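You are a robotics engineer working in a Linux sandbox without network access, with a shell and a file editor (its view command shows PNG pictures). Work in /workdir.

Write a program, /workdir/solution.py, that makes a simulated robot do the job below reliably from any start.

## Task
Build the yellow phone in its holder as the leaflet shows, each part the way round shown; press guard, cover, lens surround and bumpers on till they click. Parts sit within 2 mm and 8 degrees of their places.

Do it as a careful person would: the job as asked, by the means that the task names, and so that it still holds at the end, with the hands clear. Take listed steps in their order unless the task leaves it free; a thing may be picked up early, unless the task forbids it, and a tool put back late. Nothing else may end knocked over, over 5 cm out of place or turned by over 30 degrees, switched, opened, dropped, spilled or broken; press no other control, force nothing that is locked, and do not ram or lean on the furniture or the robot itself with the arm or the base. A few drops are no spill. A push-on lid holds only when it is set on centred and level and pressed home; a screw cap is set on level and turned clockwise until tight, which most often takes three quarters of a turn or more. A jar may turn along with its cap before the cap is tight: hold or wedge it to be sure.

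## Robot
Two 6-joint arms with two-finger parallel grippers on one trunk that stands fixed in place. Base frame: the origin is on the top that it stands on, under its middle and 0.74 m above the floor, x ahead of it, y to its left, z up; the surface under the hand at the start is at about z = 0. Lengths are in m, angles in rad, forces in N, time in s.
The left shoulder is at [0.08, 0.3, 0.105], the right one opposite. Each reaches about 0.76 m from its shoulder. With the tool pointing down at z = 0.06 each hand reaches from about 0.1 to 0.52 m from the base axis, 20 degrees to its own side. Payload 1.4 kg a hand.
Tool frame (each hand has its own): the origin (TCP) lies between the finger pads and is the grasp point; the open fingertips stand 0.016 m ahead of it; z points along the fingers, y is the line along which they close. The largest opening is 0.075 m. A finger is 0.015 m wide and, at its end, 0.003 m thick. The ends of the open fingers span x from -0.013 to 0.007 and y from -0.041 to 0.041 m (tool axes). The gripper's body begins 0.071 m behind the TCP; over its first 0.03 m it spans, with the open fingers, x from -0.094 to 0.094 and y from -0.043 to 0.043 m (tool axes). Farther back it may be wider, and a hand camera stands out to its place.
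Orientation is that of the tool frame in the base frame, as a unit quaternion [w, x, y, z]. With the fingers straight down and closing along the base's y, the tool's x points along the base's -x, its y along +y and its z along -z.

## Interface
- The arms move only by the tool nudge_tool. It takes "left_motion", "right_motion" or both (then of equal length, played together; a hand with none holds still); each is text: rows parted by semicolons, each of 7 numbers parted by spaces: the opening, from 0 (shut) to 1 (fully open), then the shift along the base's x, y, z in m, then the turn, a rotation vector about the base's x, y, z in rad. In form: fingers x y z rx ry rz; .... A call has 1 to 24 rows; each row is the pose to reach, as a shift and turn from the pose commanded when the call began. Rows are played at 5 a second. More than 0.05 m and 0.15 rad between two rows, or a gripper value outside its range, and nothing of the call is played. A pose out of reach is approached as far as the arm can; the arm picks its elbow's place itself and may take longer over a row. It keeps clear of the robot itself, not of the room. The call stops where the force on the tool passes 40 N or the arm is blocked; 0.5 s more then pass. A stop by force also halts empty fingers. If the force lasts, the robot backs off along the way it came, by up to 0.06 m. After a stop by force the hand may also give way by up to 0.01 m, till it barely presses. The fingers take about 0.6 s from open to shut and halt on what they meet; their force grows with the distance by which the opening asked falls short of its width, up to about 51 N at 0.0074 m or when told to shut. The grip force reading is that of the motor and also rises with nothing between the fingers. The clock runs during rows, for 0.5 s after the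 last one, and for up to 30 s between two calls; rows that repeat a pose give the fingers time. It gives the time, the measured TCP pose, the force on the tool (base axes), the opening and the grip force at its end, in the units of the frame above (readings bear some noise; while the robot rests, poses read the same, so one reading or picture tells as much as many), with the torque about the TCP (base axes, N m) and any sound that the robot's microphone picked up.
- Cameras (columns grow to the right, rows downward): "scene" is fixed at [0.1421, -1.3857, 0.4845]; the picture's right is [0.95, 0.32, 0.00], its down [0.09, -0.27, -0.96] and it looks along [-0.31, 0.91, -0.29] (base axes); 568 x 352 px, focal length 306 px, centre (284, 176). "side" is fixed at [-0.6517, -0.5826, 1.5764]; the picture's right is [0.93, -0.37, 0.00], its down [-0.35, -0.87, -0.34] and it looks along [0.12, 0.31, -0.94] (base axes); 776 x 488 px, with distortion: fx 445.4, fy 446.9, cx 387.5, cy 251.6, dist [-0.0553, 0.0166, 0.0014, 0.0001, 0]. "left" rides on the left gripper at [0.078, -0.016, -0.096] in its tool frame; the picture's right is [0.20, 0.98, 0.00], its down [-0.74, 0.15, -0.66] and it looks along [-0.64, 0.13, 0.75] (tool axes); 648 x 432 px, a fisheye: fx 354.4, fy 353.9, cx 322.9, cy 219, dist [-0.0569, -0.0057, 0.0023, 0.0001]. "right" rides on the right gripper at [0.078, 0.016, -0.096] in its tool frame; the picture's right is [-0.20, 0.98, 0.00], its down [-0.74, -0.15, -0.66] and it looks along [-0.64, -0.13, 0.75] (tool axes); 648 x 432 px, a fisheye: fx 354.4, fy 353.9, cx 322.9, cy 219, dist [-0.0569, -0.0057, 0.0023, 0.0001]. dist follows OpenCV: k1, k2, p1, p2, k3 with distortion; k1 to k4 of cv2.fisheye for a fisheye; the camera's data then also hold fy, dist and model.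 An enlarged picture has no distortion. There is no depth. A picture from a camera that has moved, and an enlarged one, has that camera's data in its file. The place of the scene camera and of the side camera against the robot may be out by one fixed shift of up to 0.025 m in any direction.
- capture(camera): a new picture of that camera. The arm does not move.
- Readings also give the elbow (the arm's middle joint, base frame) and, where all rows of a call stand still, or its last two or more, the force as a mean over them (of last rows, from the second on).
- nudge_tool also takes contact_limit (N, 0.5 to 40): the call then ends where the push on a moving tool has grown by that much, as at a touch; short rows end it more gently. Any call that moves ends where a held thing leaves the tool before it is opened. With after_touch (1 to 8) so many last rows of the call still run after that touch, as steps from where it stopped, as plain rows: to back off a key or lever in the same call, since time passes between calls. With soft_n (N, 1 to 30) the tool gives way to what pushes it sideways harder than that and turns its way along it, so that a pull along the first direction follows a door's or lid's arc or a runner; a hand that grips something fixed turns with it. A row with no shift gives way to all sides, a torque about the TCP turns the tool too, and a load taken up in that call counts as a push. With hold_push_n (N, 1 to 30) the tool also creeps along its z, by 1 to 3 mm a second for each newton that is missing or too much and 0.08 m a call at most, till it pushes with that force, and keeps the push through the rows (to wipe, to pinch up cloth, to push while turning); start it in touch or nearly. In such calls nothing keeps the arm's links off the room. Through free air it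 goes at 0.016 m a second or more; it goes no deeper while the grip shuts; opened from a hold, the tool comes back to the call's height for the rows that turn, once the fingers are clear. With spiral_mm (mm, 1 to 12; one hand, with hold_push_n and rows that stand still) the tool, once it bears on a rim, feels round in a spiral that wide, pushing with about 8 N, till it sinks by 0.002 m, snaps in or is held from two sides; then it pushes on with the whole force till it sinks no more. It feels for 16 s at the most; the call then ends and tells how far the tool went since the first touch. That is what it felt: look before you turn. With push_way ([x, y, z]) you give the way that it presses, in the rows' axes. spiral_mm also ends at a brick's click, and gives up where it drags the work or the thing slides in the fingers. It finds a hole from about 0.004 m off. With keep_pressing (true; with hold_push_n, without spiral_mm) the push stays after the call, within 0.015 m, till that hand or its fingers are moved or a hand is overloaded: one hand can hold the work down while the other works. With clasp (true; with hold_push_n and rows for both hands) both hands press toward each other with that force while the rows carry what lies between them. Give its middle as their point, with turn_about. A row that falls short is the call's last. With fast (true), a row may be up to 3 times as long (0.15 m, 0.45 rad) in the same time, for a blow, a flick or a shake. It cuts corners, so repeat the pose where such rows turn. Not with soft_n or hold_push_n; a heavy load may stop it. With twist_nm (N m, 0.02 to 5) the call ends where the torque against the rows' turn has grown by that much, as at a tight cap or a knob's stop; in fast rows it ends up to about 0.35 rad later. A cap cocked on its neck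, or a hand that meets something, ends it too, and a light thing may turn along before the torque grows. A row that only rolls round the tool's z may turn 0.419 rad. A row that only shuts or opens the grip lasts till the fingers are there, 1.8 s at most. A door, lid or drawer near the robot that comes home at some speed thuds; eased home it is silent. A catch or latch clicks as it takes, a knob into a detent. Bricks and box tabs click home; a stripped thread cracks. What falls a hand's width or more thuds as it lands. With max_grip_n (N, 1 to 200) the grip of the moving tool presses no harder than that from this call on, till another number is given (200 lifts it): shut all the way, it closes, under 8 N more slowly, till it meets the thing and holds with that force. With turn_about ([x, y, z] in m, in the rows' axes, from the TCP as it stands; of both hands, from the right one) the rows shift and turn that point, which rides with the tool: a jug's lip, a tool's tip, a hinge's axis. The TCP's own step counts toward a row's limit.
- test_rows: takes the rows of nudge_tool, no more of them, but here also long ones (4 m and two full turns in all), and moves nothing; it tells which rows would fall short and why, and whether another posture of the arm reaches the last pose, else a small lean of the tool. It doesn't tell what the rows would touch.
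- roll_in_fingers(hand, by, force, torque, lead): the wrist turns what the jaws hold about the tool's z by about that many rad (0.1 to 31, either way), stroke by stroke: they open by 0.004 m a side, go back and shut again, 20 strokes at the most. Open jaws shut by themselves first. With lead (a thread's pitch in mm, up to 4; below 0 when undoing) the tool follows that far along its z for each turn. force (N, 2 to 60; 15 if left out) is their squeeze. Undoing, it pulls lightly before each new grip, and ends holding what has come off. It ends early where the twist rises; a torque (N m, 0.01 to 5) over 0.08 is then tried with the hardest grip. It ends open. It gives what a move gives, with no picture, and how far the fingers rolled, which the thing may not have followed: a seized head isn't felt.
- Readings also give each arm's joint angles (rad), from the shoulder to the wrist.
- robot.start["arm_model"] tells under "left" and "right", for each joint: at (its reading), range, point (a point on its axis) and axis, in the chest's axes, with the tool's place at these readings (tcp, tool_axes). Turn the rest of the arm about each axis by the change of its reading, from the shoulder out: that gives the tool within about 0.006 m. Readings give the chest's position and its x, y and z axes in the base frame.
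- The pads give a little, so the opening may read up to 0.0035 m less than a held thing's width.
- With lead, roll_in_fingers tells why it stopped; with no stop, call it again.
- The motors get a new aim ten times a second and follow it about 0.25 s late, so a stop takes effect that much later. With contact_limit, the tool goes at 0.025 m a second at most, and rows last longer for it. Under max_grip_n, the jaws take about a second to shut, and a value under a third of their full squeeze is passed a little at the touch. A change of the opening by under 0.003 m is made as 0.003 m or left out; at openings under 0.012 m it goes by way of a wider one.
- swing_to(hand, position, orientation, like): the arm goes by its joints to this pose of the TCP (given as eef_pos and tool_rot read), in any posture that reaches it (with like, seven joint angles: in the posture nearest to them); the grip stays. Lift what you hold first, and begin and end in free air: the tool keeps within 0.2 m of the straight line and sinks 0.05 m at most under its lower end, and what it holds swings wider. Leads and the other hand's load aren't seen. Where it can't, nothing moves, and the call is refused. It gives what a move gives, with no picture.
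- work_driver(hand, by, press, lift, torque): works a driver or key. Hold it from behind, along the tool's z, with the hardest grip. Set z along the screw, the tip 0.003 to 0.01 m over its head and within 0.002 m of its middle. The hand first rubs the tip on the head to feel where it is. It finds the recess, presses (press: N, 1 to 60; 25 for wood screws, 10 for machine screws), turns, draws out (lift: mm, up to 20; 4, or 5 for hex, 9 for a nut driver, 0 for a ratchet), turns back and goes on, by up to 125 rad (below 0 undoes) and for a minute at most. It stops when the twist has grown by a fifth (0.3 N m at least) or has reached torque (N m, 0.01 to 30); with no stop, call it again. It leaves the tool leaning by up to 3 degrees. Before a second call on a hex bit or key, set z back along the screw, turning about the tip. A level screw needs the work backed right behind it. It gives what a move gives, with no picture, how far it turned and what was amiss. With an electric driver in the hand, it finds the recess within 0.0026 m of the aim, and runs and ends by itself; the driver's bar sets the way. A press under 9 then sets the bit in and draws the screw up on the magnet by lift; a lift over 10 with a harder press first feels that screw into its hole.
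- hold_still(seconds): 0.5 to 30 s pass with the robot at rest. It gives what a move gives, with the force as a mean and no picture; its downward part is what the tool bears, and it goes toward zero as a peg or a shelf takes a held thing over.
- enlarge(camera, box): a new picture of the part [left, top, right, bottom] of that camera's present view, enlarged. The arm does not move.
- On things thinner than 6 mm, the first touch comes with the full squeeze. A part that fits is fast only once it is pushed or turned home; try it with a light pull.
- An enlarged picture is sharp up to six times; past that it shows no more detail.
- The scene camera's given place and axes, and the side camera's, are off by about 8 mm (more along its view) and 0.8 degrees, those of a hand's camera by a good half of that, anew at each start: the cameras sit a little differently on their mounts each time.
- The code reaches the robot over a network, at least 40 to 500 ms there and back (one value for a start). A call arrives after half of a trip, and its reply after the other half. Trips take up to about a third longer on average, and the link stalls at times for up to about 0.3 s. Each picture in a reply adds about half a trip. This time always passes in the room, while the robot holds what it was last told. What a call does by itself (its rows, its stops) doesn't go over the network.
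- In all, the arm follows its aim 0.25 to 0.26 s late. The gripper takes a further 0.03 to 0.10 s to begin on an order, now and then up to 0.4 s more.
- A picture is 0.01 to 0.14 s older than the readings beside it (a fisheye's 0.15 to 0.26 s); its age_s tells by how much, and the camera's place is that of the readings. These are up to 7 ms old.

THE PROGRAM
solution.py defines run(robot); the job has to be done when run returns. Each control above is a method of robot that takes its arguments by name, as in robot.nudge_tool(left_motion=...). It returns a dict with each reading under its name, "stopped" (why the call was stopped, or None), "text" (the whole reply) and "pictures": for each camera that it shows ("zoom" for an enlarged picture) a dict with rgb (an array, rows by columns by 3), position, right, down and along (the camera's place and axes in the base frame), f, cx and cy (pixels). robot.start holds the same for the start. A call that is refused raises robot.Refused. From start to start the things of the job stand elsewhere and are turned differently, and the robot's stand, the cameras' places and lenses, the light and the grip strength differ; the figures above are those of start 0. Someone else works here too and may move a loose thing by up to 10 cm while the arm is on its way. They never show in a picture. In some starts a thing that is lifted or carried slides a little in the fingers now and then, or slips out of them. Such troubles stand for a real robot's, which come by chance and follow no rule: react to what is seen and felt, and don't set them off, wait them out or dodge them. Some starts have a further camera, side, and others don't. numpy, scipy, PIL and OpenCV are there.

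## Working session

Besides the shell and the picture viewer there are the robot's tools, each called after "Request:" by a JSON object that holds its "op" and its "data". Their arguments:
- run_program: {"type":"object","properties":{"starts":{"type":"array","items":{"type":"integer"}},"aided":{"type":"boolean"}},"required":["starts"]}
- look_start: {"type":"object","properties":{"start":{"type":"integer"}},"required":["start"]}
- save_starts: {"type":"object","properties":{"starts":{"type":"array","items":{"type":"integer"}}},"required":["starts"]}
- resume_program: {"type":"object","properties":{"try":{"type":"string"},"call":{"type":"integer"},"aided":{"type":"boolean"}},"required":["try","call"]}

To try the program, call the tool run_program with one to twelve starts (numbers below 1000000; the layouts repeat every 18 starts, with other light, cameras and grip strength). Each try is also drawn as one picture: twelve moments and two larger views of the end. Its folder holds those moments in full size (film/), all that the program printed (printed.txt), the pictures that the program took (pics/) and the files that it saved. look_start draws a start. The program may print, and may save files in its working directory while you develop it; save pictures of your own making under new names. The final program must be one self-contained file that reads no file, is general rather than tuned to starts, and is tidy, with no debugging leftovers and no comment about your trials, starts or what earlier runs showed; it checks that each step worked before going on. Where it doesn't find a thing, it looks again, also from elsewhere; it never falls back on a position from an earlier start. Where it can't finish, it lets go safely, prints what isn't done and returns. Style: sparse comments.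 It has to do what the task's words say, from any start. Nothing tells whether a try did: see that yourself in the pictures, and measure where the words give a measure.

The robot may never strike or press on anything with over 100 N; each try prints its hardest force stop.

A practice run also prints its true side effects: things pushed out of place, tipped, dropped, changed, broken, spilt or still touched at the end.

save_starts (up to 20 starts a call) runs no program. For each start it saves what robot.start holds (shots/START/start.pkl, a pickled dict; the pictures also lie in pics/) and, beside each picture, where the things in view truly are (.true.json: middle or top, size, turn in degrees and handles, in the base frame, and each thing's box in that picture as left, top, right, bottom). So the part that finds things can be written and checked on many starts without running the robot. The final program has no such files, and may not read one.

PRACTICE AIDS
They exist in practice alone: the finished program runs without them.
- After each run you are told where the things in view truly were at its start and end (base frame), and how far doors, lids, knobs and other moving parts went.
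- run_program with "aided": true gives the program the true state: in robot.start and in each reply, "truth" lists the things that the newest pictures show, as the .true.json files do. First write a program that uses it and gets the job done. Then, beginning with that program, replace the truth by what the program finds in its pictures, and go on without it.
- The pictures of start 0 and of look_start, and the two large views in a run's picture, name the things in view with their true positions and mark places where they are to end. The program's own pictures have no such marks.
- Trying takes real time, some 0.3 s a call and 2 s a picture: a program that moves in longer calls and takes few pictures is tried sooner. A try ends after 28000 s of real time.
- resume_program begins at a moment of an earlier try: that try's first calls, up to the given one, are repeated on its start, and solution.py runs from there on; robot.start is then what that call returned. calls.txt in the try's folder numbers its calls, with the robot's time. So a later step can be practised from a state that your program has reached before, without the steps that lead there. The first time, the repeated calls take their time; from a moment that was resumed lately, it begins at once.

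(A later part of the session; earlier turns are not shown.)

```bash
cd /workdir; cat src/i_sight.py
```

```text
# Per colour: log brightness against the mat's, log red / green, log blue / green; then their spreads.
TINTS = np.array([
    (-0.05, -0.72, 0.34, 0.35, 0.07, 0.05), (-0.85, -0.06, 0.05, 0.22, 0.07, 0.08), (-0.45, -0.07, 0.05, 0.2, 0.05, 0.05),
    (0.27, -0.05, 0.02, 0.25, 0.05, 0.045), (0.12, 0.04, -0.12, 0.35, 0.035, 0.035), (0.0, -0.03, 0.01, 0.17, 0.05, 0.045),
    (0.47, -0.02, -0.01, 0.18, 0.04, 0.04), (-0.28, 0.82, -0.03, 0.22, 0.15, 0.12), (-0.1, 0.52, -0.95, 0.25, 0.09, 0.24),
    (-0.2, 0.36, -0.68, 0.25, 0.08, 0.2), (-0.12, 0.19, -0.8, 0.25, 0.06, 0.16), (-0.52, -0.92, -0.42, 0.25, 0.17, 0.1),
    (-0.43, -0.48, 0.64, 0.25, 0.1, 0.1)])
BLUE_MAT = 0
ALL_COLOURS = range(len(TINTS))


def tint_density(tint, colour, side):
    """The log density of a colour; side faces are darker, and bluer above the mat."""
    mean, spread = TINTS[colour, :3], np.diag(TINTS[colour, 3:] ** 2)
    if side:
        bounce = np.array([-0.06, -0.19, 0.14])
        mean, spread = mean + bounce - 0.42 * X, 1.3 * spread + np.outer(bounce, bounce)
    root = np.linalg.cholesky(inv(spread)).T
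    far = cv2.transform(tint, np.c_[root, -root @ mean])
    return np.float32(np.log(np.linalg.det(root))) - 4.5 * np.log1p(cv2.transform(far * far, np.ones((1, 3)) / 6))


def measure_tint(view, balance):
    """Brightness and colour of each pixel, freed from the light; the mat in view updates the balance."""
    rgb = view.smooth(0.7)
    small = rgb[4::8, 4::8]
    r, g, b = np.moveaxis(small, -1, 0) + 1
    mat = (g > 1.6 * r) & (b > 1.12 * g) & (b < 1.7 * g) & (g > 40) & (b < 250)
    if mat.sum() > 300:
        balance.append(np.median(small[mat] / g[mat, None], 0))
    gains = ((0.455, 1, 1.43) / np.median(balance, 0)).astype(np.float32)
    r, g, b = np.moveaxis(small * gains, -1, 0) + 1
    table = (abs(r / g - 1.04) < 0.05) & (abs(b / g - 0.88) < 0.05)
    weight = (mat | table).astype(np.float32) + 1e-6
    light = np.log(g / np.where(table, 1.19, 1)).astype(np.float32)
    overall = (light * weight).sum() / weight.sum()
    near = [cv2.GaussianBlur(a, (0, 0), 7) for a in (weight * (light - overall), weight)]
    light = cv2.resize(overall + near[0] / (near[1] + 0.05), rgb.shape[1::-1])
    logs = np.log(rgb * gains * (120 / np.exp(light))[..., None] + 8) - np.float32(np.log(128))
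    return np.minimum(cv2.transform(logs, np.array([[1 / 3] * 3, [1, -1, 0], [0, -1, 1]])), np.float32([0.6, 9, 9]))


def fit_part(view, kind, T, doubt, reaches, others=(), prior=None):
    def edges(T):
        points, tangents, outward, rim, _ = kind.shape.visible_edges(T, view.eye, others)
        return points, tangents, outward, np.where(rim, 1, 0.5), lambda inner, _, outer: norm(
            (inner - outer) * np.sqrt(200 / (inner + outer + 20).mean(-1, keepdims=True)))

    return Fit(view, edges, T, doubt, reaches, prior)


def attitudes(kind, leaning):
    """The orientations to try for a part."""
    if leaning:
        k = np.arange(120) + 0.5
        tips = np.arccos(1 - k / 60)[:, None] * np.c_[np.cos(2.4 * k), np.sin(2.4 * k), 0 * k]
        spins = np.arange(0, 360 / (kind.symmetry or 360), 15) * DEG
        return (turn(tips)[:, None] @ turn(Z * spins[:, None])).reshape(-1, 3, 3)
    sides = [(0 * X, kind.symmetry or 360), (np.pi * X, kind.symmetry or 360)]
    if kind.chunky:
        sides += [(np.pi / 2 * axis, 1) for axis in (X, Y)[:1 + (kind.symmetry == 2)]]
    step = 10 if kind.radius < 20 else 5
    return np.array([turn(Z * yaw * DEG) @ turn(tip) for tip, n in sides for yaw in np.arange(0, 360 / n, step)])


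class Sight:
    """Looks for parts in a view, against what is known to be there already."""

    def __init__(self, view, arm, bench, without=()):
        self.view, self.arm, self.bench, self.without = view, arm, bench, without
        self.relief = bench.relief(*without)
        self.hand = arm.hand_solids(view.T @ inv(arm.mount(arm.errors)))
        self.known = np.zeros(view.rgb.shape[:2], np.uint16)
        for points, colours, alone in bench.scenery(without):
            self.mark(points, colours, alone)
        for points in arm.hand_hulls(view.T @ inv(arm.mount(arm.errors))):
            self.mark(points, ALL_COLOURS)
        tint = measure_tint(view, arm.balance)
        self.density = np.empty((2, len(TINTS), *self.known.shape), np.float16)
        for side, colour in np.ndindex(self.density.shape[:2]):
            self.density[side, colour] = tint_density(tint, colour, side)
        # Metal may glint, the table does not.
        self.density[:, TABLE] -= 30 * np.maximum(tint[..., 0] - 0.42, 0)
        self.density[0, SILVER] = np.maximum(self.density[0, SILVER], self.density[0, [PALE, WHITE]].max(0) - 1)
        self.weigh()

    def mark(self, points, colours, alone=False):
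        """Notes the colours that a known thing brings into the picture."""
        points = points[unit(points - self.view.eye) @ self.view.T[:3, 2] > 0.1]
        if len(points) > 2:
            mask = np.zeros(self.known.shape, np.uint8)
            cv2.fillConvexPoly(mask, cv2.convexHull(self.view.project(points).astype(np.int32)), 1)
            mask = (mask if alone else cv2.dilate(mask, np.ones((7, 7), np.uint8))) > 0
            self.known[mask] = sum(1 << c for c in set(colours)) | self.known[mask] * (not alone)

    def weigh(self):
        ground = np.maximum(self.density[0, [BLUE_MAT, TABLE]].astype(np.float32).max(0), 0.5)
        for c in ALL_COLOURS:
            ground = np.where(self.known & (1 << c), np.maximum(ground, self.density[:, c].astype(np.float32).max(0)), ground)
        self.evidence = np.empty_like(self.density)
        for side, colour in np.ndindex(self.density.shape[:2]):
            self.evidence[side, colour] = np.clip((self.density[side, colour] - ground) / 3, -1, 1)
        self.evidence[:, :, self.known == sum(1 << c for c in ALL_COLOURS)] = 0
        # Metal that does not face up mirrors whatever is near.
        self.evidence[1, [SILVER, GOLD]] = np.maximum(self.evidence[0, [SILVER, GOLD]], -0.15)
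        self.evidence[..., [0, -1], :] = self.evidence[..., [0, -1]] = 0

    def agree(self, colours, up, uv, table=None):
        """The evidence for colours at pixels."""
        h, w = self.known.shape
        u, v = np.clip(uv[..., 0] + 0.5, 0, w - 1).astype(int), np.clip(uv[..., 1] + 0.5, 0, h - 1).astype(int)
        return (self.evidence if table is None else table).ravel()[(((up < 0.8) * len(TINTS) + colours) * h + v) * w + u]

    def clues(self, kind, middle, size):
        """Points whose surroundings show the colours of a part."""
        axes = [np.arange(-s / 2, s / 2, 1.5) for s in size]
        points = np.stack(np.meshgrid(*axes, [0], indexing='ij'), -1)[:, :, 0] + (*middle[:2], MAT_TOP + 4)
        best = self.evidence[:, kind.colours].astype(np.float32).max((0, 1))
        found = np.maximum(sample(cv2.blur(best, (3, 3)), self.view.project(points)), 0) * self.view.sees(points)
        mean = cv2.GaussianBlur(found.astype(np.float32), (0, 0), kind.radius / 3.3)
        peak = (mean == cv2.dilate(mean, np.ones((int(kind.radius) // 2 * 2 + 1,) * 2))) & (mean > 0.12)
        alone = mean - cv2.GaussianBlur(mean, (0, 0), kind.radius / 1.2)
        peak &= (alone > 0.05) & self.bench.open_to_view(points)
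        return points[peak][np.argsort(-alone[peak])]

    def rests(self, kind, point, R):
        """The poses on the ray through a point in which a part, turned by R, rests on something."""
        under = -((kind.hull - kind.middle) @ R[2]).min()
        levels = np.arange(32, -1, -0.25)
        ray = (point - self.view.eye) / (point - self.view.eye)[2]
        ground = self.relief.at(point + ray * (levels + under - point[2])[:, None])
        levels = set(ground[abs(ground - levels) < 0.2])
        if MAT_TOP in levels and not kind.chunky and R[2, 2] > 0.99:
            levels.add(STAND)
        if np.float32(PARTITION) in levels:
            levels.add(FLOOR)
        return [pose(point + ray * (z + under - point[2]) - R @ kind.middle, R) for z in levels]

    def colour_scores(self, kind, faces, R, point, steps, offsets=0):
        """How much of the picture a part explains, for each step from the point and each orientation."""
        normals = faces[:, 3:6] @ np.swapaxes(R, 1, 2)
        weight = faces[:, 6] * np.maximum(normals @ unit(self.view.eye - point), 0)
        shown = np.argsort(-weight, 1)[:, :len(faces) * 6 // 10]
        uv = self.view.project((faces[shown, :3] - kind.middle) @ np.swapaxes(R, 1, 2) + point + offsets)
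        weight, up = np.take_along_axis(weight, shown, 1), np.take_along_axis(normals[..., 2], shown, 1)
        shifts = self.view.project(point + steps) - self.view.project(point)
        return np.array([(weight * self.agree(faces[shown, 7].astype(int), up, uv + s)).sum(1) for s in shifts])

    def lattice(self, n, spread):
        return np.stack(np.mgrid[-n:n + 1, -n:n + 1], -1).reshape(-1, 2) * spread / n @ self.view.T[:3, :2].T

    def guesses(self, kind, point, spread, R, axes, most):
        """The distinct poses near a point that fit the colours best, refined by turns about the axes."""
        steps = self.lattice(4 if len(R) < 400 else 3, spread)
        scores = self.colour_scores(kind, kind.sparse, R, point, steps)
        least = max(0.6 * scores.max(), 0.03 * np.prod(kind.size[:2]))
        while scores.max() > least and (most := most - 1) >= 0:
            k, m = np.unravel_index(scores.argmax(), scores.shape)
            scores[:, (R * R[m]).sum((1, 2)) > 2.6] = 0
            middle, best = point + steps[k], R[m]
            for size in (1, 0.6, 0.35):
                turns = turn(np.vstack([0 * Z, axes, -axes]) * size * 9 * DEG / max(kind.radius / 15, 1)) @ best
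                fine = self.lattice(1, size * spread / 6)
                near = self.colour_scores(kind, kind.shape.faces, turns, middle, fine)
                k, m = np.unravel_index(near.argmax(), near.shape)
                middle, best = middle + fine[k], turns[m]
            yield middle, best

    def judge(self, kind, T, doubt, reaches, prior=None):
        """A part fitted to the edges, with how much of the picture it explains and how well."""
        others = self.hand + self.bench.solids(T[:3, 3], 25 + kind.radius, *self.without)
        fit = fit_part(self.view, kind, T, doubt, reaches, others, prior)
        part = Part(kind, fit.T)
        part.covariance = fit.covariance
        points, area, colours, up = kind.shape.visible_faces(fit.T, self.view.eye, others)
        uv = self.view.project(points)
        area = area * self.view.inside(uv)
        colour = area @ self.agree(colours, up, uv)
        part.share, part.support = colour / (area.sum() + 0.2 * np.prod(kind.size[:2])), fit.support
        own = np.max([self.agree(c, up, uv, self.density) for c in kind.colours], 0)
        misplaced = (area * (up > 0.8)) @ np.minimum(own - self.agree(colours, up, uv, self.density), 2)
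        part.worth = colour - 0.8 * misplaced + 2.5 * fit.count * kind.step * (2 * fit.support - 0.6)
        if not part.flat and np.ptp(self.relief.at(apply(fit.T, 1.2 * kind.hull))) < 1:
            part.worth -= 0.6 * abs(part.worth)  # Nothing is known there that it could lean on.
        if part.middle[0] > MAT.at[0] + MAT.half[0] + 5 and part.bottom > MAT_TOP:
            part.worth = part.support = 0  # Only a drawing in the leaflet.
        return part

    def facing(self, part):
        return unit(self.view.eye - part.middle) @ part.T[:3, 2]

    def closed_end_shows(self, bumper):
        """The closed end of a bumper is of one even colour; the other has the hole."""
        T = self.laid(BUMPER, bumper.T if self.facing(bumper) > 0 else BUMPER.twins(bumper.T)[0]).T
        angles = np.arange(0, 360, 15)[:, None] * DEG
        rings = np.hstack([np.cos(angles), np.sin(angles), 0 * angles]) * np.array([1, 1.9, 2.8])[:, None, None]
        red = sample(self.view.smooth(0.7), self.view.project(apply(T, rings + BUMPER.size[2] * Z)))[..., 0]
        trace('  even %.2f facing %.2f' % (np.percentile(red, 12) / np.percentile(red, 85), self.facing(bumper)))  #DBG
        return np.percentile(red, 12) > 0.76 * np.percentile(red, 85)

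    def band_shows(self, motor):
        """The motor has a band across its top, though a glint may hide it; its underside is plain."""
        T = self.laid(MOTOR, min(motor.T, MOTOR.twins(motor.T)[0], key=tilt_of)).T
        points = np.stack(np.meshgrid(np.linspace(-3, 3, 9), (-1.6, 1.6, -3.5, 3.5), MOTOR.size[2]), -1).reshape(2, -1, 3)
        on, beside = np.log(sample(self.view.smooth(0.7), self.view.project(apply(T, points))) + 10).mean(1)
        trace('  band %.3f' % norm(on - beside))  #DBG
        return norm(on - beside) > 0.06

    def laid(self, kind, T):
        doubt = doubt_in(pose(), (1.5, 1.5, 0.2), (0.2, 0.2, 5))
        return self.judge(kind, T, doubt, kind.step * np.array([2, 1.2, 0.7, 0.4]))

    def lying(self, kind, point, spread, most=3):
        """The best fits of a part that lies flat near a point."""
        return [self.laid(kind, T) for middle, R in self.guesses(kind, point, spread, attitudes(kind, False), Z[None], most)
                for T in self.rests(kind, middle, R)]

    def follow(self, part, spread, doubt, axis=Z):
        """A part found again near its pose; it may have turned a little about the axis."""
        kind = part.kind
        turns = turn(axis * np.arange(-2, 3)[:, None] * 8 * DEG / max(kind.radius / 15, 1)) @ part.T[:3, :3]
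        starts = [part.T] + [pose(middle - R @ kind.middle, R)
                             for middle, R in self.guesses(kind, part.middle, spread, turns, axis[None], 1)]
        reaches = kind.step * np.array([2, 1.2, 0.7, 0.4])
        return by_worth(self.judge(kind, T, doubt, reaches, part.T) for T in starts)[0]

    def propped(self, kind, T):
        """A free fit, moved along the line of sight till the part touches what is under it."""
        T = self.judge(kind, T, doubt_in(pose(), (2, 2, 2), (10, 10, 10)), kind.step * np.array([2.5, 1.6, 1])).T
        ray = unit(apply(T, kind.middle) - self.view.eye)
        poses = shifted(T, np.arange(-25, 25, 0.25)[:, None] * ray)
        T = poses[np.argmax(self.relief.lift(poses, kind.shape.faces[:, :3]) > 0.4)]
        return self.judge(kind, T, doubt_in(pose(), (1, 1, 0.3), (5, 5, 5)), (1, 0.7, 0.4))

    def tipped(self, kind, middle, R):
        """The middles and orientations in which a part rests on uneven ground, on the same line of sight."""
        under = kind.shape.faces[kind.shape.faces[:, 3:6] @ R[2] < 0.5, :3] - kind.middle
        ray = (middle - self.view.eye) / (middle - self.view.eye)[2]
        rests = []
        for height in (30, 14):
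            point, best = middle + ray * (height - middle[2]), R
            for size in (10, 7, 3, 1):
                turns = turn(np.mgrid[-3:4, -3:4, :1].reshape(3, -1).T * size * DEG) @ best
                lifts = self.relief.lift(pose(point, turns), under)
                point, best = point + ray * lifts.min(), turns[lifts.argmin()]
            rests.append((point, best))
        return rests[:1 + (norm(rests[0][0] - rests[1][0]) > 2)]

    def tumbled(self, kind, point, spread, most):
        """Fits of a part that has come to lie askew on other things near a point."""
        found = []
        for start in self.guesses(kind, point, spread, attitudes(kind, False), Z[None], most):
            for middle, R in self.tipped(kind, *start):
                turns = turn(Z * np.arange(-2, 3)[:, None] * 8 * DEG / max(kind.radius / 25, 1)) @ R
                middle, R = next(self.guesses(kind, middle, spread / 2, turns, np.eye(3), 1), (middle, R))
                found.append(self.propped(kind, pose(middle - R @ kind.middle, R)))
        return found

    def outlines(self, kind, most):
        """Middles and orientations at which edges in the picture trace all four sides of a part's top, on the phone."""
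        colours, points, seen = self.view.from_above(Z * RIM, (110, 180), kind.step)
        logs = np.log(colours + 20)
        # Squared, a slope from dark to light counts the same as one from light to dark.
        edge = ((cv2.Sobel(logs, -1, 0, 1) + 1j * cv2.Sobel(logs, -1, 1, 0)) ** 2).sum(-1)
        edge *= seen / (abs(edge) + 0.3)
        half, reach = np.r_[kind.body.half, kind.body.z[1] / 2], int(kind.radius / kind.step) + 4
        R = attitudes(kind, False)
        R = R[R[:, 2, 2] > -0.5]
        scores = np.ones((len(R), *seen.shape), np.float32)
        for score, axes in zip(scores, R):
            u, v = (axes * half / kind.step)[:2, abs(axes[2]) < 0.5].T
            for out, along in ((u, v), (-u, v), (v, u), (-v, u)):
                side = np.zeros((2 * reach + 1,) * 2, np.float32)
                cv2.line(side, *(np.int32(reach + 0.5 + out + end * along)[::-1] for end in (-0.9, 0.9)), 1)
                met = cv2.GaussianBlur(np.float32((edge / (unit(out) @ (1, 1j)) ** 2).real), (0, 0), 0.8)
                score *= np.maximum(cv2.filter2D(met, -1, side / side.sum()), 0.05)
        best = scores.max(0)
        peaks = np.flatnonzero((best == cv2.dilate(best, np.ones((7, 7)))) & (best > 1e-3))
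        for cell in peaks[np.argsort(-best.flat[peaks])][:most]:
            axes = R[scores.reshape(len(R), -1)[:, cell].argmax()]
            yield points.reshape(-1, 3)[cell] - abs(axes[2]) @ half * Z, axes

    def traced(self, kind, near):
        """Fits of a part that lies on the phone, where its colours may not stand out."""
        found = []
        for middle, R in self.outlines(kind, 8) if norm(near[:2]) < 120 else []:
            found += [self.laid(kind, T) for T in self.rests(kind, middle, R)]
            found += [self.propped(kind, pose(middle - R @ kind.middle, R)) for middle, R in self.tipped(kind, middle, R)]
        return found

    def leaning(self, kind, point, most):
        """Fits of a part that stands on the table near a point and leans on the mat's edge."""
        edge = max(MAT.planes()[:-2], key=lambda plane: plane @ np.r_[point, 1])
        out, away = edge[:3], edge @ np.r_[point, 1]
        if not (kind.chunky and -15 < away < 25):
            return []
        R = attitudes(kind, True)
        body = (kind.shape.edges[::2, :3] - kind.middle) @ np.swapaxes(R, 1, 2)
        across, low = body @ out, body[..., 2].min(1, keepdims=True)
        offsets = -np.where(body[..., 2] < low + MAT_TOP, across, 0).min(1, keepdims=True) * out - (low + MAT_TOP) * Z
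        stable = np.where(body[..., 2] < low + 1, across, -9).max(1) > 1
        R, offsets = R[stable], offsets[stable]
        start = np.r_[(point - away * out)[:2], MAT_TOP]
        steps = np.arange(-12, 12.1, 1.2)[:, None] * np.cross(Z, out)
        scores = self.colour_scores(kind, kind.sparse, R, start, steps, offsets[:, None])
        starts = pose(start + steps[scores.argmax(0)] + offsets - R @ kind.middle, R)[np.argsort(-scores.max(0))]
        doubt = doubt_in(pose(), (1.5, 1.5, 0.5), (8, 8, 8))
        return by_worth(self.judge(kind, T, doubt, kind.step * np.array([3, 2, 1.2, 0.7, 0.4]))
                        for T in starts[:most * (scores.max() > 0.04 * np.prod(kind.size[:2]))])

    def with_twins(self, parts):
        parts = by_worth(parts)
        return by_worth(parts + [self.laid(part.kind, T) for part in parts[:2] for T in part.kind.twins(part.T)])

    def examine(self, kinds, last):
        """Fits of these kinds of part where one was last, best first; leaning ones too if none lies clearly flat."""
        point, spread = last.middle, 4 + last.kind.radius / 8
        found = [self.laid(last.kind, place) for place in last.kind.places if norm(place[:3, 3] - point) < 20]
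        found = self.with_twins(found + [part for kind in kinds for part in self.lying(kind, point, spread, 5)])
        if not found or found[0].support < 0.8:
            found += [part for part in sift(self, [last.kind], point, (100, 100)) if part.sure]
            found = by_worth(found)
        if not found or found[0].support < 0.8:
            starts = [(part.kind, part.T) for part in found[:2]] + [
                (last.kind, shifted(last.T, step)) for step in self.lattice(1, 3)] + [
                (kind, pose(middle - R @ kind.middle, R)) for kind in kinds if kind.chunky
                for middle, R in self.guesses(kind, point, spread, attitudes(kind, True), np.eye(3), 10)]
            found += [self.propped(*start) for start in starts]
            found += [part for kind in kinds for part in self.leaning(kind, point, 40)[:3]]
            found += self.tumbled(last.kind, point, spread, 6) + self.traced(last.kind, point)
        return [part for part in self.with_twins(found) if not part.among(self.bench.parts)]


def agreed(sights, parts):
    """The fits that all the sights together bear out best, each as the last sight shows it."""
    for part in parts:
        doubt = doubt_in(pose(), (1.5, 1.5, 0.2), (0.2, 0.2, 4)) if part.flat else doubt_in(pose(), (1.5, 1.5, 0.7), [4] * 3)
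        fits = [part]
        for sight in sights:
            fits.append(sight.judge(part.kind, fits[-1].T, doubt, part.kind.step * np.array([3, 2, 1.2, 0.7, 0.4])))
            if not part.flat:
                doubt = fits[-1].covariance + doubt_in(pose(), (0.7, 0.7, 0.5), [1] * 3)
        fits[-1].worth = np.mean([fit.worth for fit in fits[1:]])
        fits[-1].support = np.mean([fit.support for fit in fits[1:]])
        fits[-1].share = max(fit.share for fit in fits[1:])
        yield fits[-1]


def plain(part, sights):
    """Whether the sights leave no doubt how the part lies."""
    usual = part.T[2, 2] > 0.5 or len(sights) > 1
    return part.flat and part.sure and part.support > (0.65 if usual else 0.8) and (
        part.kind is not BUMPER or any(abs(sight.facing(part)) > 0.35 for sight in sights)) and (
        part.kind is not MOTOR or any(sight.band_shows(part) for sight in sights))


def true_way_up(part, sights):
    """The part's pose, turned over if its markings say so; the outline of some parts does not tell."""
    over = part.kind.twins(part.T)[0]
    if part.kind is BUMPER:
        sight = max(sights, key=lambda sight: abs(sight.facing(part)))
        if sight.closed_end_shows(part) != (sight.facing(part) > 0):
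            return sights[-1].laid(BUMPER, over).T
    if part.kind is MOTOR and abs(over[2, 2]) > 0.9 and any(sight.band_shows(part) for sight in sights) == (over[2, 2] > 0):
        return over
    return part.T


def by_worth(parts):
    """The parts, best first; one that lies in an unusual way has to be clearly better."""
    def odds(part):
        if part.kind.radius > 25 and part.T[2, 2] < 0:
            return 0.5
        return 0.85 if not part.flat else 1 if part.T[2, 2] > 0.9 else 0.93
    return sorted(parts, key=lambda part: -min(part.worth * odds(part), part.worth))


def find_leaflet(views):
    """The pose of the leaflet's foot, where the paper begins behind the mat, or None."""
    steps, count = 0, 0
    for view in views:
        colours, points, seen = view.from_above((225, 0, LEAFLET_FOOT), (110, 640), 1.0)
        light = np.log(colours[..., 0] + 10)
        seen = seen[4:] & seen[:-4] & (norm(points[4:] - view.eye) < 400)
        steps += np.clip(light[4:] - light[:-4], -0.1, 0.3) * (colours[:-4, :, 2] < 1.15 * colours[:-4, :, 0]) * seen
        count += seen
    steps = (steps - 0.1 * count) / np.maximum(count, 1)
    best = 20, None
    for slope in np.arange(-0.1, 0.1, 0.004):
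        rows = np.arange(len(steps))[:, None] + (slope * points[0, :, 1]).round().astype(int)
        sums = np.take_along_axis(steps, np.clip(rows, 0, len(steps) - 1), 0).cumsum(1)
        score = sums[:, 420:] - sums[:, :-420]
        score[np.argmax(score.max(1) > 0.6 * score.max()) + 3:] = 0
        i, j = np.unravel_index(score.argmax(), score.shape)
        if score[i, j] > best[0]:
            foot = pose((points[i + 2, 0, 0], 0, 0), turn(-Z * slope))
            best = score[i, j], foot @ pose(Y * points[0, j + 210, 1])
    return best[1]


def sift(sight, kinds, middle, size, leaning=False):
    """All fits of these kinds of part that a view suggests."""
    found = []
    for kind in kinds:
        for point in sight.clues(kind, middle, size)[:6 if kind.radius < 15 else 2]:
            found += sight.lying(kind, point, 3 + kind.radius / 4)
            if leaning:
                found += sight.leaning(kind, point, 20)[:1] + sight.tumbled(kind, point, 3 + kind.radius / 4, 4)
    return [part for part in found if part.share > 0.1 and part.support > 0.25]
```

```bash
cd /workdir; cat src/j_plan.py; cat dev/p.py; cat dev/common.py
```

```text
TILTS = np.array([0, 8, -8, 16, -16, 24, -24, 30, -32, 34, -39, -45]) * DEG
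EASY = 9.0


class Move:
    """A way to take a part to a goal. The hold is the part's pose in the tool's axes."""

    def __init__(self, arm, part, hold, width, opening, goal, cost):
        self.arm, self.part, self.hold, self.goal, self.cost = arm, part, hold, goal, cost
        self.width, self.opening, self.final = width, opening, False

    @property
    def outline(self):
        return apply(self.hold, self.part.kind.hull)

    def drop(self, relief):
        """How far over the goal the part must be let go for the fingers to have room."""
        return max(relief.lift(self.goal @ inv(self.hold), hand_points(self.width, self.width + 2.5, 0.3)), 0)

    def clear(self, relief):
        """The height over the goal at which neither part nor hand would touch, were they somewhat off."""
        points = np.vstack([apply(self.hold, self.part.kind.shape.edges[:, :3]), hand_points(self.width, self.width, 0)])
        return relief.lift(shifted(self.goal @ inv(self.hold), 3 * np.array([X, Y, -X, -Y])), points).max()


def closing_ways(part):
    """The lines along which the fingers can close on a part, with its width along each."""
    R, size = part.T[:3, :3], part.kind.size
    if part.kind.symmetry:
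        return [(s * R[:, i], size[i]) for i in (0, 1) for s in (1, -1) if abs(R[2, i]) < 0.65 and size[i] < 66]
    if abs(R[2, 2]) > 0.97:
        return [(R @ turn(Z * a) @ X, size[0]) for a in np.arange(0, 360, 15) * DEG]
    return [(s * unit(np.cross(Z, R[:, 2])), size[0]) for s in (1, -1)]


def pad_area(part, tools):
    """The area in which a pad meets the part, and its middle's distance from the part's."""
    pad = np.stack(np.meshgrid(np.linspace(-5, 5, 11), 0, -np.arange(0.1, 9, 0.2)), -1).reshape(-1, 3)
    half = np.r_[part.kind.body.half, part.kind.body.z[1] / 2]
    holds = inv(part.T @ pose(half[2] * Z)) @ tools
    points = pad @ np.swapaxes(holds[:, :3, :3], 1, 2) + holds[:, None, :3, 3]
    on = (abs(points) < half).all(-1)
    if not part.kind.symmetry:
        on &= norm(points[..., :2]) < 1.5
    # The very end of a pad holds poorly.
    on = on * np.clip(-pad[:, 2] - 0.5, 0.1, 1)
    count = on.sum(1)
    return count * (0.2 if part.kind.symmetry else 0.5), norm(
        (points * on[..., None]).sum(1) / np.maximum(count, 1)[:, None] * (1, 1, 0.3))


def grasp_families(part, relief):
    """For each closing line and tilt, the tool poses that hold the part and touch nothing else."""
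    kind = part.kind
    body = apply(part.T, kind.body.hull())
    middle, height = body.mean(0), kind.body.z[1]
    for way, width in closing_ways(part):
        down = unit(way[2] * way - Z)
        side = np.cross(way, down)
        top, span = ((middle - body) @ down).max(), ((body - middle) @ side).max()
        openings = np.minimum(width + np.array([10, 6, 3.5, 3]), OPEN)
        rooms = [hand_points(width, opening, margin) for opening, margin in zip(openings, (1.5, 1, 0.3, 0))]
        for tilt in TILTS:
            depths = [d - 5.6 * abs(np.sin(tilt)) for d in (0.75, 1.4, 1.9, 2.4, 3.0, 3.8, 4.6, 5.6, 6.8, 8, 10)
                      if d < 2 * top + 1.5 + 3 * abs(tilt)]
            offsets = (0, 15, -15, 30, -30) if span > 50 else np.array([0, 2, -2, 4, -4, 6.5, -6.5]) + 4 * tilt
            spots = np.array([middle + side * u + down * (d - top) for u in offsets for d in depths])
            tools = pose(spots, turn(way * tilt) @ np.c_[side, way, down])
            area, lever = pad_area(part, tools)
            # As a last resort the fingers may bear on what is beside the part.
            free = np.array([relief.lift(tools, room) < limit for room, limit in zip(rooms, [-min(0.6, height / 5)] * 3 + [min(1, height / 3)])])
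            choice = free.argmax(0)
            cost = 25 / (area + 1) + 1.2 * lever / (span + 3) + 4 * tilt ** 2 + np.array([0, 0.5, 2, 7])[choice]
            good = free.any(0) & (area > (7 if height > 2 else 1))
            if good.any():
                yield tools[good], width, openings[choice[good]], cost[good]


def reach_cost(arm, tools, opening):
    margin = np.minimum(arm.ease(tools, opening), arm.ease(shifted(tools, 30 * Z), opening) + 0.02)
    return np.where(margin > 0.02, np.interp(margin, (0.02, 0.05, 0.25), (4, 1, 0)), np.inf)


def transfers(arms, part, goals, extra, relief, slack):
    """The best move to each goal that can be reached, cheapest first. Drops over slack count against it."""
    families = list(grasp_families(part, relief))
    if not families or not len(goals):
        return []
    carries = goals @ inv(part.T)
    firsts = np.array([family[0][0] for family in families])
    lasts = carries @ firsts[:, None]
    reach = np.full((len(arms),) + lasts.shape[:2], np.inf)
    opening = max(family[2].max() for family in families)
    for cost, arm in zip(reach, arms):
        first = reach_cost(arm, firsts, opening)
        rows, columns = np.nonzero(np.isfinite(first)[:, None] & (lasts[..., 2, 2] < -0.68))
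        if len(rows):
            cost[rows, columns] = first[rows] + reach_cost(arm, lasts[rows, columns], opening)
    bounds = reach.min(0) + np.array([family[3].min() for family in families])[:, None] + extra
    moves = {}
    for i, k in zip(*np.unravel_index(np.argsort(bounds, None)[:400], bounds.shape)):
        if bounds[i, k] < (moves[k].cost if k in moves else np.inf):
            tools, width, openings, costs = families[i]
            drop = np.maximum(relief.lift(carries[k] @ tools, hand_points(width, width + 2.5, 0.3)), 0)
            total = bounds[i, k] - costs.min() + costs + 0.1 * drop + 0.8 * np.maximum(drop - slack, 0)
            j = total.argmin()
            if drop[j] < slack + 7 and (k not in moves or total[j] < moves[k].cost):
                moves[k] = Move(arms[reach[:, i, k].argmin()], part, inv(tools[j]) @ part.T, width, openings[j],
                                goals[k], total[j])
    return sorted(moves.values(), key=lambda move: move.cost)


def free_spots(arms, kind, relief):
    """Roomy points of the mat: one handy for each arm and one for both."""
    points = np.stack(np.mgrid[-170:190:2, -270:270:2, :1], -1)[:, :, 0] + MAT_TOP * Z
    room = 2 * cv2.distanceTransform((relief.at(points) == MAT_TOP).astype(np.uint8), cv2.DIST_L2, 5)
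    room -= min(kind.radius, 45)
    awkward = [abs(norm(points - arm.shoulder) - 330) + 0.3 * norm(points) for arm in arms]
    costs = [cost + 4 * np.maximum(30 - room, 0) + 1000 * (room < 8) for cost in awkward + [np.max(awkward, 0)]]
    return np.unique([points.reshape(-1, 3)[cost.argmin()] for cost in costs], axis=0)


def resting_poses(part, up, spots, leans):
    """Poses on the mat in which the part's own direction `up` is on top, or nearly so."""
    now = part.T[2, :3]
    for lean in leans:
        top = turn(unit(np.cross(up, now)) * min(lean, np.arccos(np.clip(up @ now, -1, 1)))) @ up
        R = Rotation.align_vectors([Z], [top])[0].as_matrix()
        R = turn(Z * np.arange(0, 360, 30)[:, None] * DEG) @ R
        for spot in spots:
            centres = spot - (part.kind.hull - part.kind.middle).dot(top).min() * Z
            for T in pose(centres - R @ part.kind.middle, R):
                yield T, lean


def sides_of(part):
    """The directions of the part that can be on top when it rests, from upright to upside down."""
    now = part.T[2, :3]
    across = [X, -X, Y, -Y] if part.kind.symmetry or abs(now[2]) > 0.97 else [unit(now * (1, 1, 0))]
    return [[Z], across if part.kind.chunky else [], [-Z]]


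def levelled(part, ground):
    """The part as it comes to rest on level ground of that height."""
    R = part.T[:3, :3]
    up = max(sum(sides_of(part), []), key=lambda up: up @ R[2])
    R = Rotation.align_vectors([Z], [R @ up])[0].as_matrix() @ R
    rest = Part(part.kind, pose(part.middle - R @ part.kind.middle, R))
    rest.T[2, 3] += ground - rest.bottom
    return rest


class Planner:
    """Chooses the next move for a part: to its place, or first onto the mat to turn it or take it anew."""

    def __init__(self, arms, bench, part, place):
        self.arms, self.place, self.relief = arms, place, bench.relief(part)
        self.spots = free_spots(arms, part.kind, self.relief)

    def staging(self, part, ups, leans):
        options = [option for up in ups if up @ part.T[2, :3] > -0.3
                   for option in resting_poses(part, up, self.spots, leans)]
        goals = np.array([T for T, _ in options]).reshape(-1, 4, 4)
        yaws = np.arctan2(goals[:, 1, 0], goals[:, 0, 0]) * (part.kind.symmetry or 0)
        tall = goals[:, 2, :3].dot(part.kind.size * (1, 1, 0)) ** 2 / part.kind.radius ** 2
        extra = np.array([4 * lean for _, lean in options]) + tall - (goals[:, 2, 2] > 0.9) * (np.cos(yaws) - 1) / 2
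        clear = np.all([self.relief.lift(shifted(goals, 4 * way), part.kind.shape.faces[:, :3]) < 0.5
                        for way in (X, Y, -X, -Y)], 0)
        return transfers(self.arms, part, goals[clear], extra[clear], self.relief, 0)

    def progress(self, part):
        """The moves that bring a part to its place or nearer to upright."""
        rank = np.digitize(-part.T[2, 2], (-0.7, 0.7))
        if tilt_of(part.T) > 6 * DEG:
            for ups in sides_of(part)[:rank + (not part.flat)]:
                moves = [move for move in self.staging(part, ups, (0, 6 * DEG, 13 * DEG)) if move.cost < 2 * EASY]
                if moves:
                    return moves
            return []
        moves = transfers(self.arms, part, part.kind.alike(self.place), 0, self.relief, part.kind.mouth - 1)
        for move in moves:
            move.final = True
        return moves

    def plan(self, part):
        moves = self.progress(part)
        if moves and moves[0].final and moves[0].cost < EASY:
            return moves[0]
        options = [move for move in moves if not move.final][:8]
        if not options:
            sides = sum(sides_of(part), [])
            options = self.staging(part, [max(sides, key=lambda up: up @ part.T[2, :3])], (0,))[:12]
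        limit = moves[0].cost - 2 if moves and moves[0].final else 1.5 * EASY
        for move in options:
            if any(onward.cost < limit for onward in self.progress(levelled(Part(part.kind, move.goal), MAT_TOP))):
                return move
        return next(iter(moves + options), None)

    def shoves(self, arm, part):
        """Ways to push a part that cannot be taken to where it can, best first: the tool's two poses and the opening."""
        found = []
        yaw = np.arctan2(part.T[1, 0], part.T[0, 0])
        for way in turn(Z * (yaw + np.arange(0, 360, 22.5)[:, None] * DEG)) @ X:
            lifts = self.relief.lift(shifted(part.T, np.arange(0, 54, 3)[:, None] * way), part.kind.shape.faces[:, :3])
            length = 3 * np.r_[lifts > max(lifts[0], 0) + 0.7, True].argmax() - 9
            options = []
            for tools, opening in strokes(part, way, length, self.relief) if length > 10 else []:
                q, margins = arm.joints_for(tools)
                room = arm.chain.room(q, opening).min()
                if margins.min() > 0.05 and room > -10:
                    options.append((8 * (1 + tools[0, 2, 2]) - min(room, 20) / 3, tools, opening))
            if options:
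                moved = Part(part.kind, shifted(part.T, length * way))
                ground = self.relief.at(apply(moved.T, part.kind.shape.faces[:, :3]))
                onward = self.plan(levelled(moved, ground.max()))
                extra = (onward.cost if onward else 25) + abs(ground - MAT_TOP).mean() + np.ptp(ground) - length / 8
                found += [(cost + extra, *rest) for cost, *rest in options]
        return [option[1:] for option in sorted(found, key=lambda option: option[0])]


def strokes(part, way, length, relief):
    """First and last poses in which the hind one of the open fingers pushes a part along the ground."""
    hull, side = apply(part.T, part.kind.body.hull()), np.cross(way, Z)
    rear, span = (hull @ way).min(), np.ptp(hull @ way) + 8
    top = hull[hull @ way < rear + 3, 2].max()
    for opening, sign, tilt in product((OPEN, span) if span <= OPEN else (), (1, -1), TILTS):
        R = turn(way * sign * tilt) @ np.c_[-sign * side, sign * way, -Z]
        spot = way * (rear - 3 + opening / 2) + side * (part.middle @ side)
        tools = pose(spot + np.arange(-2, length + 2, 2)[:, None] * way - R[:, 0] * np.sign(-R[2, 0].round(2)) * 2, R)
        level = relief.lift(tools, hand_points(opening - 2, opening, 1)).max()
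        if level - 6.6 * abs(R[2, 0]) < top - 0.9:
            yield shifted(tools[[1, -1]], (level - 1) * Z), opening


def pressing_pose(arm, part, relief, beside):
    """The cost, tool pose and opening with which the fingertips bear on the part's top and on nothing beside it."""
    # The surround is a ring: a fingertip goes aslant across each of its long sides.
    opening = 21.0 * (part.kind is SURROUND)
    way = part.middle - arm.shoulder
    leans = np.arange(-4, 5)[:, None] * 8 * DEG
    if opening:
        R = (turn(Z * np.array([48, 132, 228, 312])[:, None] * DEG) @ DOWN @ turn(leans * Y)[:, None]).reshape(-1, 3, 3)
    else:
        rolls = turn(Z * np.arange(0, 360, 15)[:, None] * DEG) @ DOWN
        R = (turn(leans * unit(np.cross(Z, way)))[:, None] @ rolls).reshape(-1, 3, 3)
    R = R[np.isfinite(reach_cost(arm, pose(part.middle, R), opening))]
    if not len(R):
        return np.inf, None, opening
    shifts = np.stack(np.mgrid[-2:3, -2:3, :1], -1).reshape(-1, 3) * 1.2 * (not opening)
    # A leaning fingertip touches with its lowest corner, which is to come down near the middle.
    low = R[:, :, 0] * np.clip(-R[:, 2, :1] * 30, -5, 5)
    tools = pose(part.middle + shifts[:, None] - low, R).reshape(-1, 4, 4)
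    tools = shifted(tools, relief.lift(tools, hand_points(opening - 0.6, opening, 0))[:, None] * Z)
    room = np.array([beside.lift(tools, hand_points(opening - 0.6, opening, margin)) < -0.3 for margin in (0.3, 1, 2, 3)])
    cost = (reach_cost(arm, tools, opening) + 6 * (1 + tools[:, 2, 2]) ** 0.5 + 0.4 * np.repeat(norm(shifts), len(R))
            + np.where(arm.parked, 1.3, 0.4 * norm(gap(tools, arm.tool)[:, 3:])) - room.sum(0) - 5 * room[0])
    return cost.min(), tools[cost.argmin()], opening


"""compact per-part report: dev/p.py RUNPREFIX"""
import sys,glob,re
ONLY=len(sys.argv)>2
def show(line):
    line=re.sub(r'(?: BROKEN(?:\([RF]\))?){3,}',lambda m:' B*%d%s'%(m[0].count('BROKEN'),'F'*('(F)' in m[0])+'R'*('(R)' in m[0])),line)
    line=re.sub(r' s{4,}',lambda m:' s*%d'%(len(m[0])-1),line)
    if not ONLY or re.search(r'!!|B\*|\([FR]\)|SHOVE|THUD|JAMM| s[s* ]| s$|END|Error|P[46]',line): print(line[:330]+(' ... '+line[-120:] if len(line)>450 else line[330:]))
for d in sorted(glob.glob('/workdir/runs/'+sys.argv[1]+'*')):
    print('##',d.split('/')[-1]); line=''; clock='0'; prev=''
    def nums(s): return [float(x) for x in re.findall(r'-?\d+\.?\d*(?:e-?\d+)?',s)]
    for l in open(d+'/trace.txt'):
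        l=l.rstrip()
        if l.startswith('.'):
            clock=l.split()[0][1:]
            if 'BROKEN' in l: line+=' BROKEN'+('(F)' if 'force' in l else '(R)' if 'reach' in l else '')
            if 'snap' in l: line+=' SNAP'
            if 'thud' in l: line+=' THUD'
        elif l.startswith('===== shove'): line+=' SHOVE'
        elif 'STRAY' in l: line+=' STRAY'
        elif l.startswith('fingers'): line+=' '+l[:12]
        elif l.startswith('====='):
            if line: show(line)
            m=re.match(r'===== (.*) (left|right) (final|relay) cost (\S+) hold (\[.*?\]) tilts (\S+) (\S+) (\S+)',l)
            line='%s %s %s %s c%s t%.0f/%.0f w%.0f'%(clock,m[1].split()[0 if m[1][:2] in('lo','bl','la','se','po') else -1][:6],m[2][0],m[3][0],m[4],float(m[6]),float(m[7]),float(m[8]))
        elif l.startswith('  miss'):
            n=nums(l)
            line+=' g' if len(n)==3 else ' m%.1f'%(n[0]**2+n[1]**2)**.5
        elif l.startswith('  held'): n=nums(l); line+=' h%+.1f'%(n[0]-n[1])
        elif l.startswith('  slide'):
            n=nums(l)[-6:]; s,r=sum(x*x for x in n[:3])**.5,sum(x*x for x in n[3:])**.5
            if s>1.2 or r>3: line+=' SLIDE%.1f/%.0f'%(s,r)
        elif l.startswith('  down'): line+=' '+l.strip().split(' | ')[0].replace(' ','')
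        elif l.startswith('  drop'): line+=' d%.1f'%nums(l)[0]
        elif l.startswith('  left'):
            n=nums(l)[-6:]; line+=' L(%.1f %.1f %.1f t%.0f y%.0f)'%(*n[:3],(n[3]**2+n[4]**2)**.5,n[5])
        elif l.startswith('  pressed'): n=nums(l); line+=' P%d:%.1f'%(n[0],n[1])
        elif l.startswith('!!!'): line+=' !!'+l[4:60]
        elif 'JAMMED' in l: line+=' JAMMED'
        elif l.startswith('DROP'): line+=' DROP'
        elif l.startswith('LOST'): line+=' !!LOST'
        elif l.startswith('  inspect'): line+=' i'
        elif l.startswith('  leads'): line+=' s' if not line.endswith('s') else 's'
        elif l.startswith(('END','Traceback')) or 'Error' in l: line+=' '+clock+' '+l
    show(line)


import pickle, time, traceback
np.set_printoptions(precision=2, suppress=True, linewidth=220)
TRACE = open('trace.txt', 'w'); LOGF = open('log.pkl', 'wb'); COUNT = [0, 0]; T0 = time.time()
def trace(*a):
    print(*a, file=TRACE, flush=True)
def describe(p):
    if p is None: return 'none'
    return '%s %s t%.0f y%.0f w%.0f sh%.2f su%.2f' % (p.kind.name, p.middle.round(1), tilt_of(p.T) / DEG, np.arctan2(p.T[1, 0], p.T[0, 0]) / DEG, p.worth, p.share, p.support)
def log(tag, arm, view, parts=(), **kw):
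    jpg = cv2.imencode('.png', view.rgb, [cv2.IMWRITE_PNG_COMPRESSION, 1])[1]
    bench = JOB[0].bench
    pickle.dump(dict(tag=tag, side=arm.side, png=jpg, cam=(dict(f=view.f[0], fy=view.f[1], cx=view.centre[0] + .5, cy=view.centre[1] + .5, dist=view.dist), view.T),
                     tool=view.T @ inv(arm.mount(arm.errors)), opening=arm.opening, parts=[(p.kind.name, p.T) for p in parts if p], balance=np.median(arm.balance, 0),
                     bench=[(p.kind.name, p.T, p.seated) for p in bench.parts], stands=bench.stands, leaflet=bench.leaflet, robot=bench.robot, truth=TRUTH[0], **kw), LOGF); LOGF.flush()
    trace('  [pic %d %s]' % (COUNT[0], tag)); COUNT[0] += 1
_play = Arm.play
def _traced_play(self, path, grip=None, **options):
    whole = 'slip'
    try:
        whole = _play(self, path, grip, **options)
        return whole
    finally:
        off = gap(path[-1], self.read)
        extra = [l for l in self.reply['text'].split('\n') if l and not l.startswith(('left_', 'right_', 'chest', 'clock', 'left joints', 'right joints', 'stops so far'))]
        trace('.%.0f' % self.reply['clock'], self.side[0], len(path), options or '', self.tool[:3, 3].round(1), 'off', off[:3].round(1), (off[3:] / DEG).round(1), 'F', self.force, 'op %.1f' % self.opening,
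              '' if whole is True else 'BROKEN', extra or '')
Arm.play = _traced_play
JOB = []; TRUTH = [None]
_init = Job.__init__
def _job_init(self, robot):
    _init(self, robot); JOB.append(self)
Job.__init__ = _job_init
_run = run
def run(robot):
    try:
        _run(robot)
    except Exception:
        trace(traceback.format_exc()); raise
    finally:
        import resource; trace('END real %.0f s, cpu %.0f s, %d MB' % (time.time() - T0, time.process_time(), resource.getrusage(0).ru_maxrss / 1024))
```

```bash
cd /workdir; for s in 203 205; do grep -n -B12 -A1 'did not get hold' runs/039_start$s/trace.txt | cut -c1-220; echo; done; grep -n -B10 -A2 'did not get hold' runs/039_start200/trace.txt | head -40 | cut -c1-220
```

```text
897-  track loudspeaker [ 156.  -182.9   12.5] t0 y139 w395 sh0.73 su0.52 [0.17 0.17 0.  ] [0.   0.   0.56]
898-  [pic 114 track]
899-.1246 r 5  [ 155.4 -182.2   11.9] off [ 0.9 -0.3  1.9] [ 0.  -0.1 -0. ] F [2.2 0.8 0. ] op 26.2  
900-.1250 r 16  [ 155.8 -183.    12.9] off [0.5 0.5 0.9] [ 0. -0. -0.] F [-1.4 -0.7 -1.5] op 26.2  
901-.1254 r 16  [ 156.7 -183.    14. ] off [-0.4  0.4 -0.2] [-0.   0.2 -0. ] F [ 0.3  0.2 -0.3] op 26.2  
902-  rig 0.90 154 [-0.13 -0.24  0.  ] [-0.    0.03  0.01] sd [0.07 0.12 0.19]
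903-  track loudspeaker [ 156.  -183.    12.5] t0 y139 w360 sh0.73 su0.47 [-0.   -0.04 -0.  ] [-0.    0.   -0.23]
904-  [pic 115 track]
905-  miss [-0.32  0.58  0.2 ]
906-.1256 r 2 {'max_grip_n': 18} [ 156.9 -182.9   16.2] off [-0.7  0.1 -2.4] [-0.2  0.2  0.2] F [0.8 1.3 1. ] op 0.0  
907-.1257 r 2  [ 156.9 -182.9   16.2] off [-0.7  0.1 -2.4] [-0.2  0.2  0.2] F [1.9 0.4 0. ] op 0.0  
908-  held 0.0 16.4
909:!!! the fingers did not get hold of the loudspeaker
910-.1258 r 2 {'max_grip_n': 200} [ 156.9 -182.9   16.2] off [-0.7  0.1 -2.4] [-0.2  0.2  0.2] F [2.3 0.  0.9] op 0.0  
--
1711-  rig 0.82 270 [-0.13 -0.21 -0.02] [ 0.07  0.08 -0.1 ] sd [0.05 0.06 0.1 ]
1712-  track bumper [-48.6 150.   12. ] t0 y-15 w202 sh0.46 su0.76 [ 0.04 -0.06 -0.  ] [ 0.   -0.    0.04]
1713-  [pic 203 track]
1714-  miss [ 1.27 -0.42  0.9 ]
1715-.2431 l 16  [-46.  146.2  10.7] off [-0.2 -0.1  0.2] [ 0.  -0.1  0.1] F [-0.2  0.5  0.9] op 20.3  
1716-  rig 0.82 257 [-0.59 -0.87  0.29] [ 0.   -0.03 -0.17] sd [0.05 0.06 0.1 ]
1717-  track bumper [-48.6 150.   12. ] t0 y-15 w182 sh0.39 su0.74 [-0.03  0.   -0.  ] [ 0.   -0.    0.02]
1718-  [pic 204 track]
1719-  miss [ 0.47  0.65 -0.01]
1720-.2433 l 2 {'max_grip_n': 5} [-46.6 145.2  11. ] off [-0.2 -0.   0.2] [ 0.1  0.  -0. ] F [-0.7  0.8 -0.6] op 10.9 BROKEN ['stopped in row 2 (left hand): the held thing left the tool; the commanded pose is now the mea
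1721-.2434 l 2  [-46.6 145.2  11. ] off [-0. -0.  0.] [-0.1  0.  -0. ] F [-0.8 -0.4  1.8] op 5.6  
1722-  held 5.6 10.45
1723:!!! the fingers did not get hold of the bumper
1724-.2435 l 2 {'max_grip_n': 200} [-46.5 145.2  11. ] off [-0.1 -0.   0. ] [-0.1  0.1 -0. ] F [ 0.5 -0.9  1.2] op 10.2  

628-.854 l 4  [65.3 -1.7 15.4] off [-1.4  0.3 -3.1] [-0.   0.4 -0.3] F [-0.3 -0.5  0.8] op 16.0  
629-.858 l 16  [65.1 -1.6 12.6] off [-1.1  0.2 -0.3] [-0.1  0.1 -0.3] F [ 0.  -0.4  0.2] op 16.0  
630-.861 l 16  [63.  -1.3 11.5] off [ 1.  -0.2  0.8] [-0.2  0.   0.2] F [-1.   0.3 -0.2] op 16.0  
631-.865 l 16  [63.1 -1.2 10.6] off [ 0.9 -0.3  1.7] [-0.2 -0.1  0.1] F [-0.4 -0.1 -0.4] op 16.0  
632-.869 l 16  [64.4 -1.3 12.5] off [-0.5 -0.2 -0.2] [ 0.1 -0.1  0. ] F [ 0.1 -0.2  0. ] op 16.0  
633-  rig 0.84 81 [ 0.28  0.56 -0.  ] [ 0.02 -0.    0.01] sd [0.16 0.18 0.35]
634-  track selfie camera [64.2  0.5 12. ] t0 y-7 w202 sh0.66 su0.65 [ 0.03  0.01 -0.  ] [ 0.    0.01 -0.3 ]
635-  [pic 85 track]
636-  miss [0.79 0.64 0.22]
637-.871 l 2 {'max_grip_n': 18} [66.4 -1.7 14.3] off [-2.2  0.8 -2. ] [ 0.4  0.4 -0.1] F [ 0.3 -0.3  1.3] op 0.0  
638-.872 l 2  [66.4 -1.7 14.3] off [-2.2  0.8 -2. ] [ 0.4  0.4 -0.1] F [1.2 0.  0.6] op 0.0  
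639-  held 0.0 10.0
640:!!! the fingers did not get hold of the selfie camera
641-.873 l 2 {'max_grip_n': 200} [66.4 -1.7 14.2] off [-2.2  0.8 -1.9] [ 0.4  0.4 -0.1] F [ 0.2 -0.5  0.5] op 0.0  

1383-.2114 r 4  [ -79.7 -134.6   12.2] off [-0.9 -0.  -2.2] [-0.2  0.6  0. ] F [-1.1 -0.7  0.6] op 20.9  
1384-.2118 r 16  [ -81.3 -135.    10.4] off [ 0.7  0.3 -0.3] [ 0.1 -0.  -0.2] F [-0.8  0.4 -1.1] op 20.9  
1385-.2122 r 16  [ -80.7 -134.9   10.4] off [ 0.1  0.2 -0.3] [ 0.1 -0.  -0.1] F [ 0.7  0.9 -0.5] op 20.9  
1386-  rig 0.90 224 [ 0.16 -0.06  0.04] [ 0.01 -0.04 -0.04] sd [0.05 0.07 0.12]
1387-  track bumper [ -81.7 -133.1   12. ] t0 y6 w220 sh0.65 su0.74 [ 0.04 -0.08 -0.  ] [-0.   -0.   -0.01]
1388-  [pic 164 track]
1389-  miss [0.15 0.12 0.34]
1390-.2126 r 2 {'max_grip_n': 5} [ -80.1 -134.8   12.2] off [-0.4  0.  -2. ] [ 0.1  0.1 -0.1] F [ 1.5 -0.1  0.6] op 6.1 BROKEN ['stopped in row 2 (right hand): the held thing left the tool; the commanded pose is now the 
1391-.2128 r 2  [ -80.2 -135.1   12.1] off [0.1 0.3 0.1] [ 0.1 -0.3 -0. ] F [1.5 0.8 0.3] op 4.9  
1392-  held 4.8999999999999995 10.45
1393:!!! the fingers did not get hold of the bumper
1394-.2130 r 2 {'max_grip_n': 200} [ -80.6 -134.6   12.1] off [ 0.6 -0.2  0.1] [ 0.1 -0.3 -0.1] F [-0.5  0.3  0.3] op 8.0  
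1395-.2132 r 5  [ -81.3 -135.    39.2] off [0.8 0.5 2.9] [ 0.1 -0.3 -0. ] F [-0.1  0.5 -0.6] op 8.0  
```

```bash
cd /workdir; grep -h 'pressed' runs/039*/trace.txt runs/03[0-3]*/trace.txt | grep high | awk '{print $2,$4,$5}' | python3 -c "
import sys,numpy as np
a=np.array([[float(x) for x in l.split()] for l in sys.stdin])
print(len(a)); 
for r in (0,4,6):
    b=a[a[:,0]==r]; print(r,len(b),np.histogram(b[:,1],[-9,-2,-1.1,-.5,0,.5,.8,1.1,1.4,1.8,2.5,9])[0])
"; tail -5 runs/039_start203/calls.txt | cut -c1-300
```

```text
183
0 181 [  0   0   6 103  70   0   0   1   0   1   0]
4 2 [1 0 0 1 0 0 0 0 0 0 0]
6 0 [0 0 0 0 0 0 0 0 0 0 0]
1336 2943.0 s nudge_tool
1337 2944.4 s nudge_tool
1338 2946.1 s nudge_tool
1339 2947.1 s nudge_tool
1340 2952.3 s nudge_tool
```

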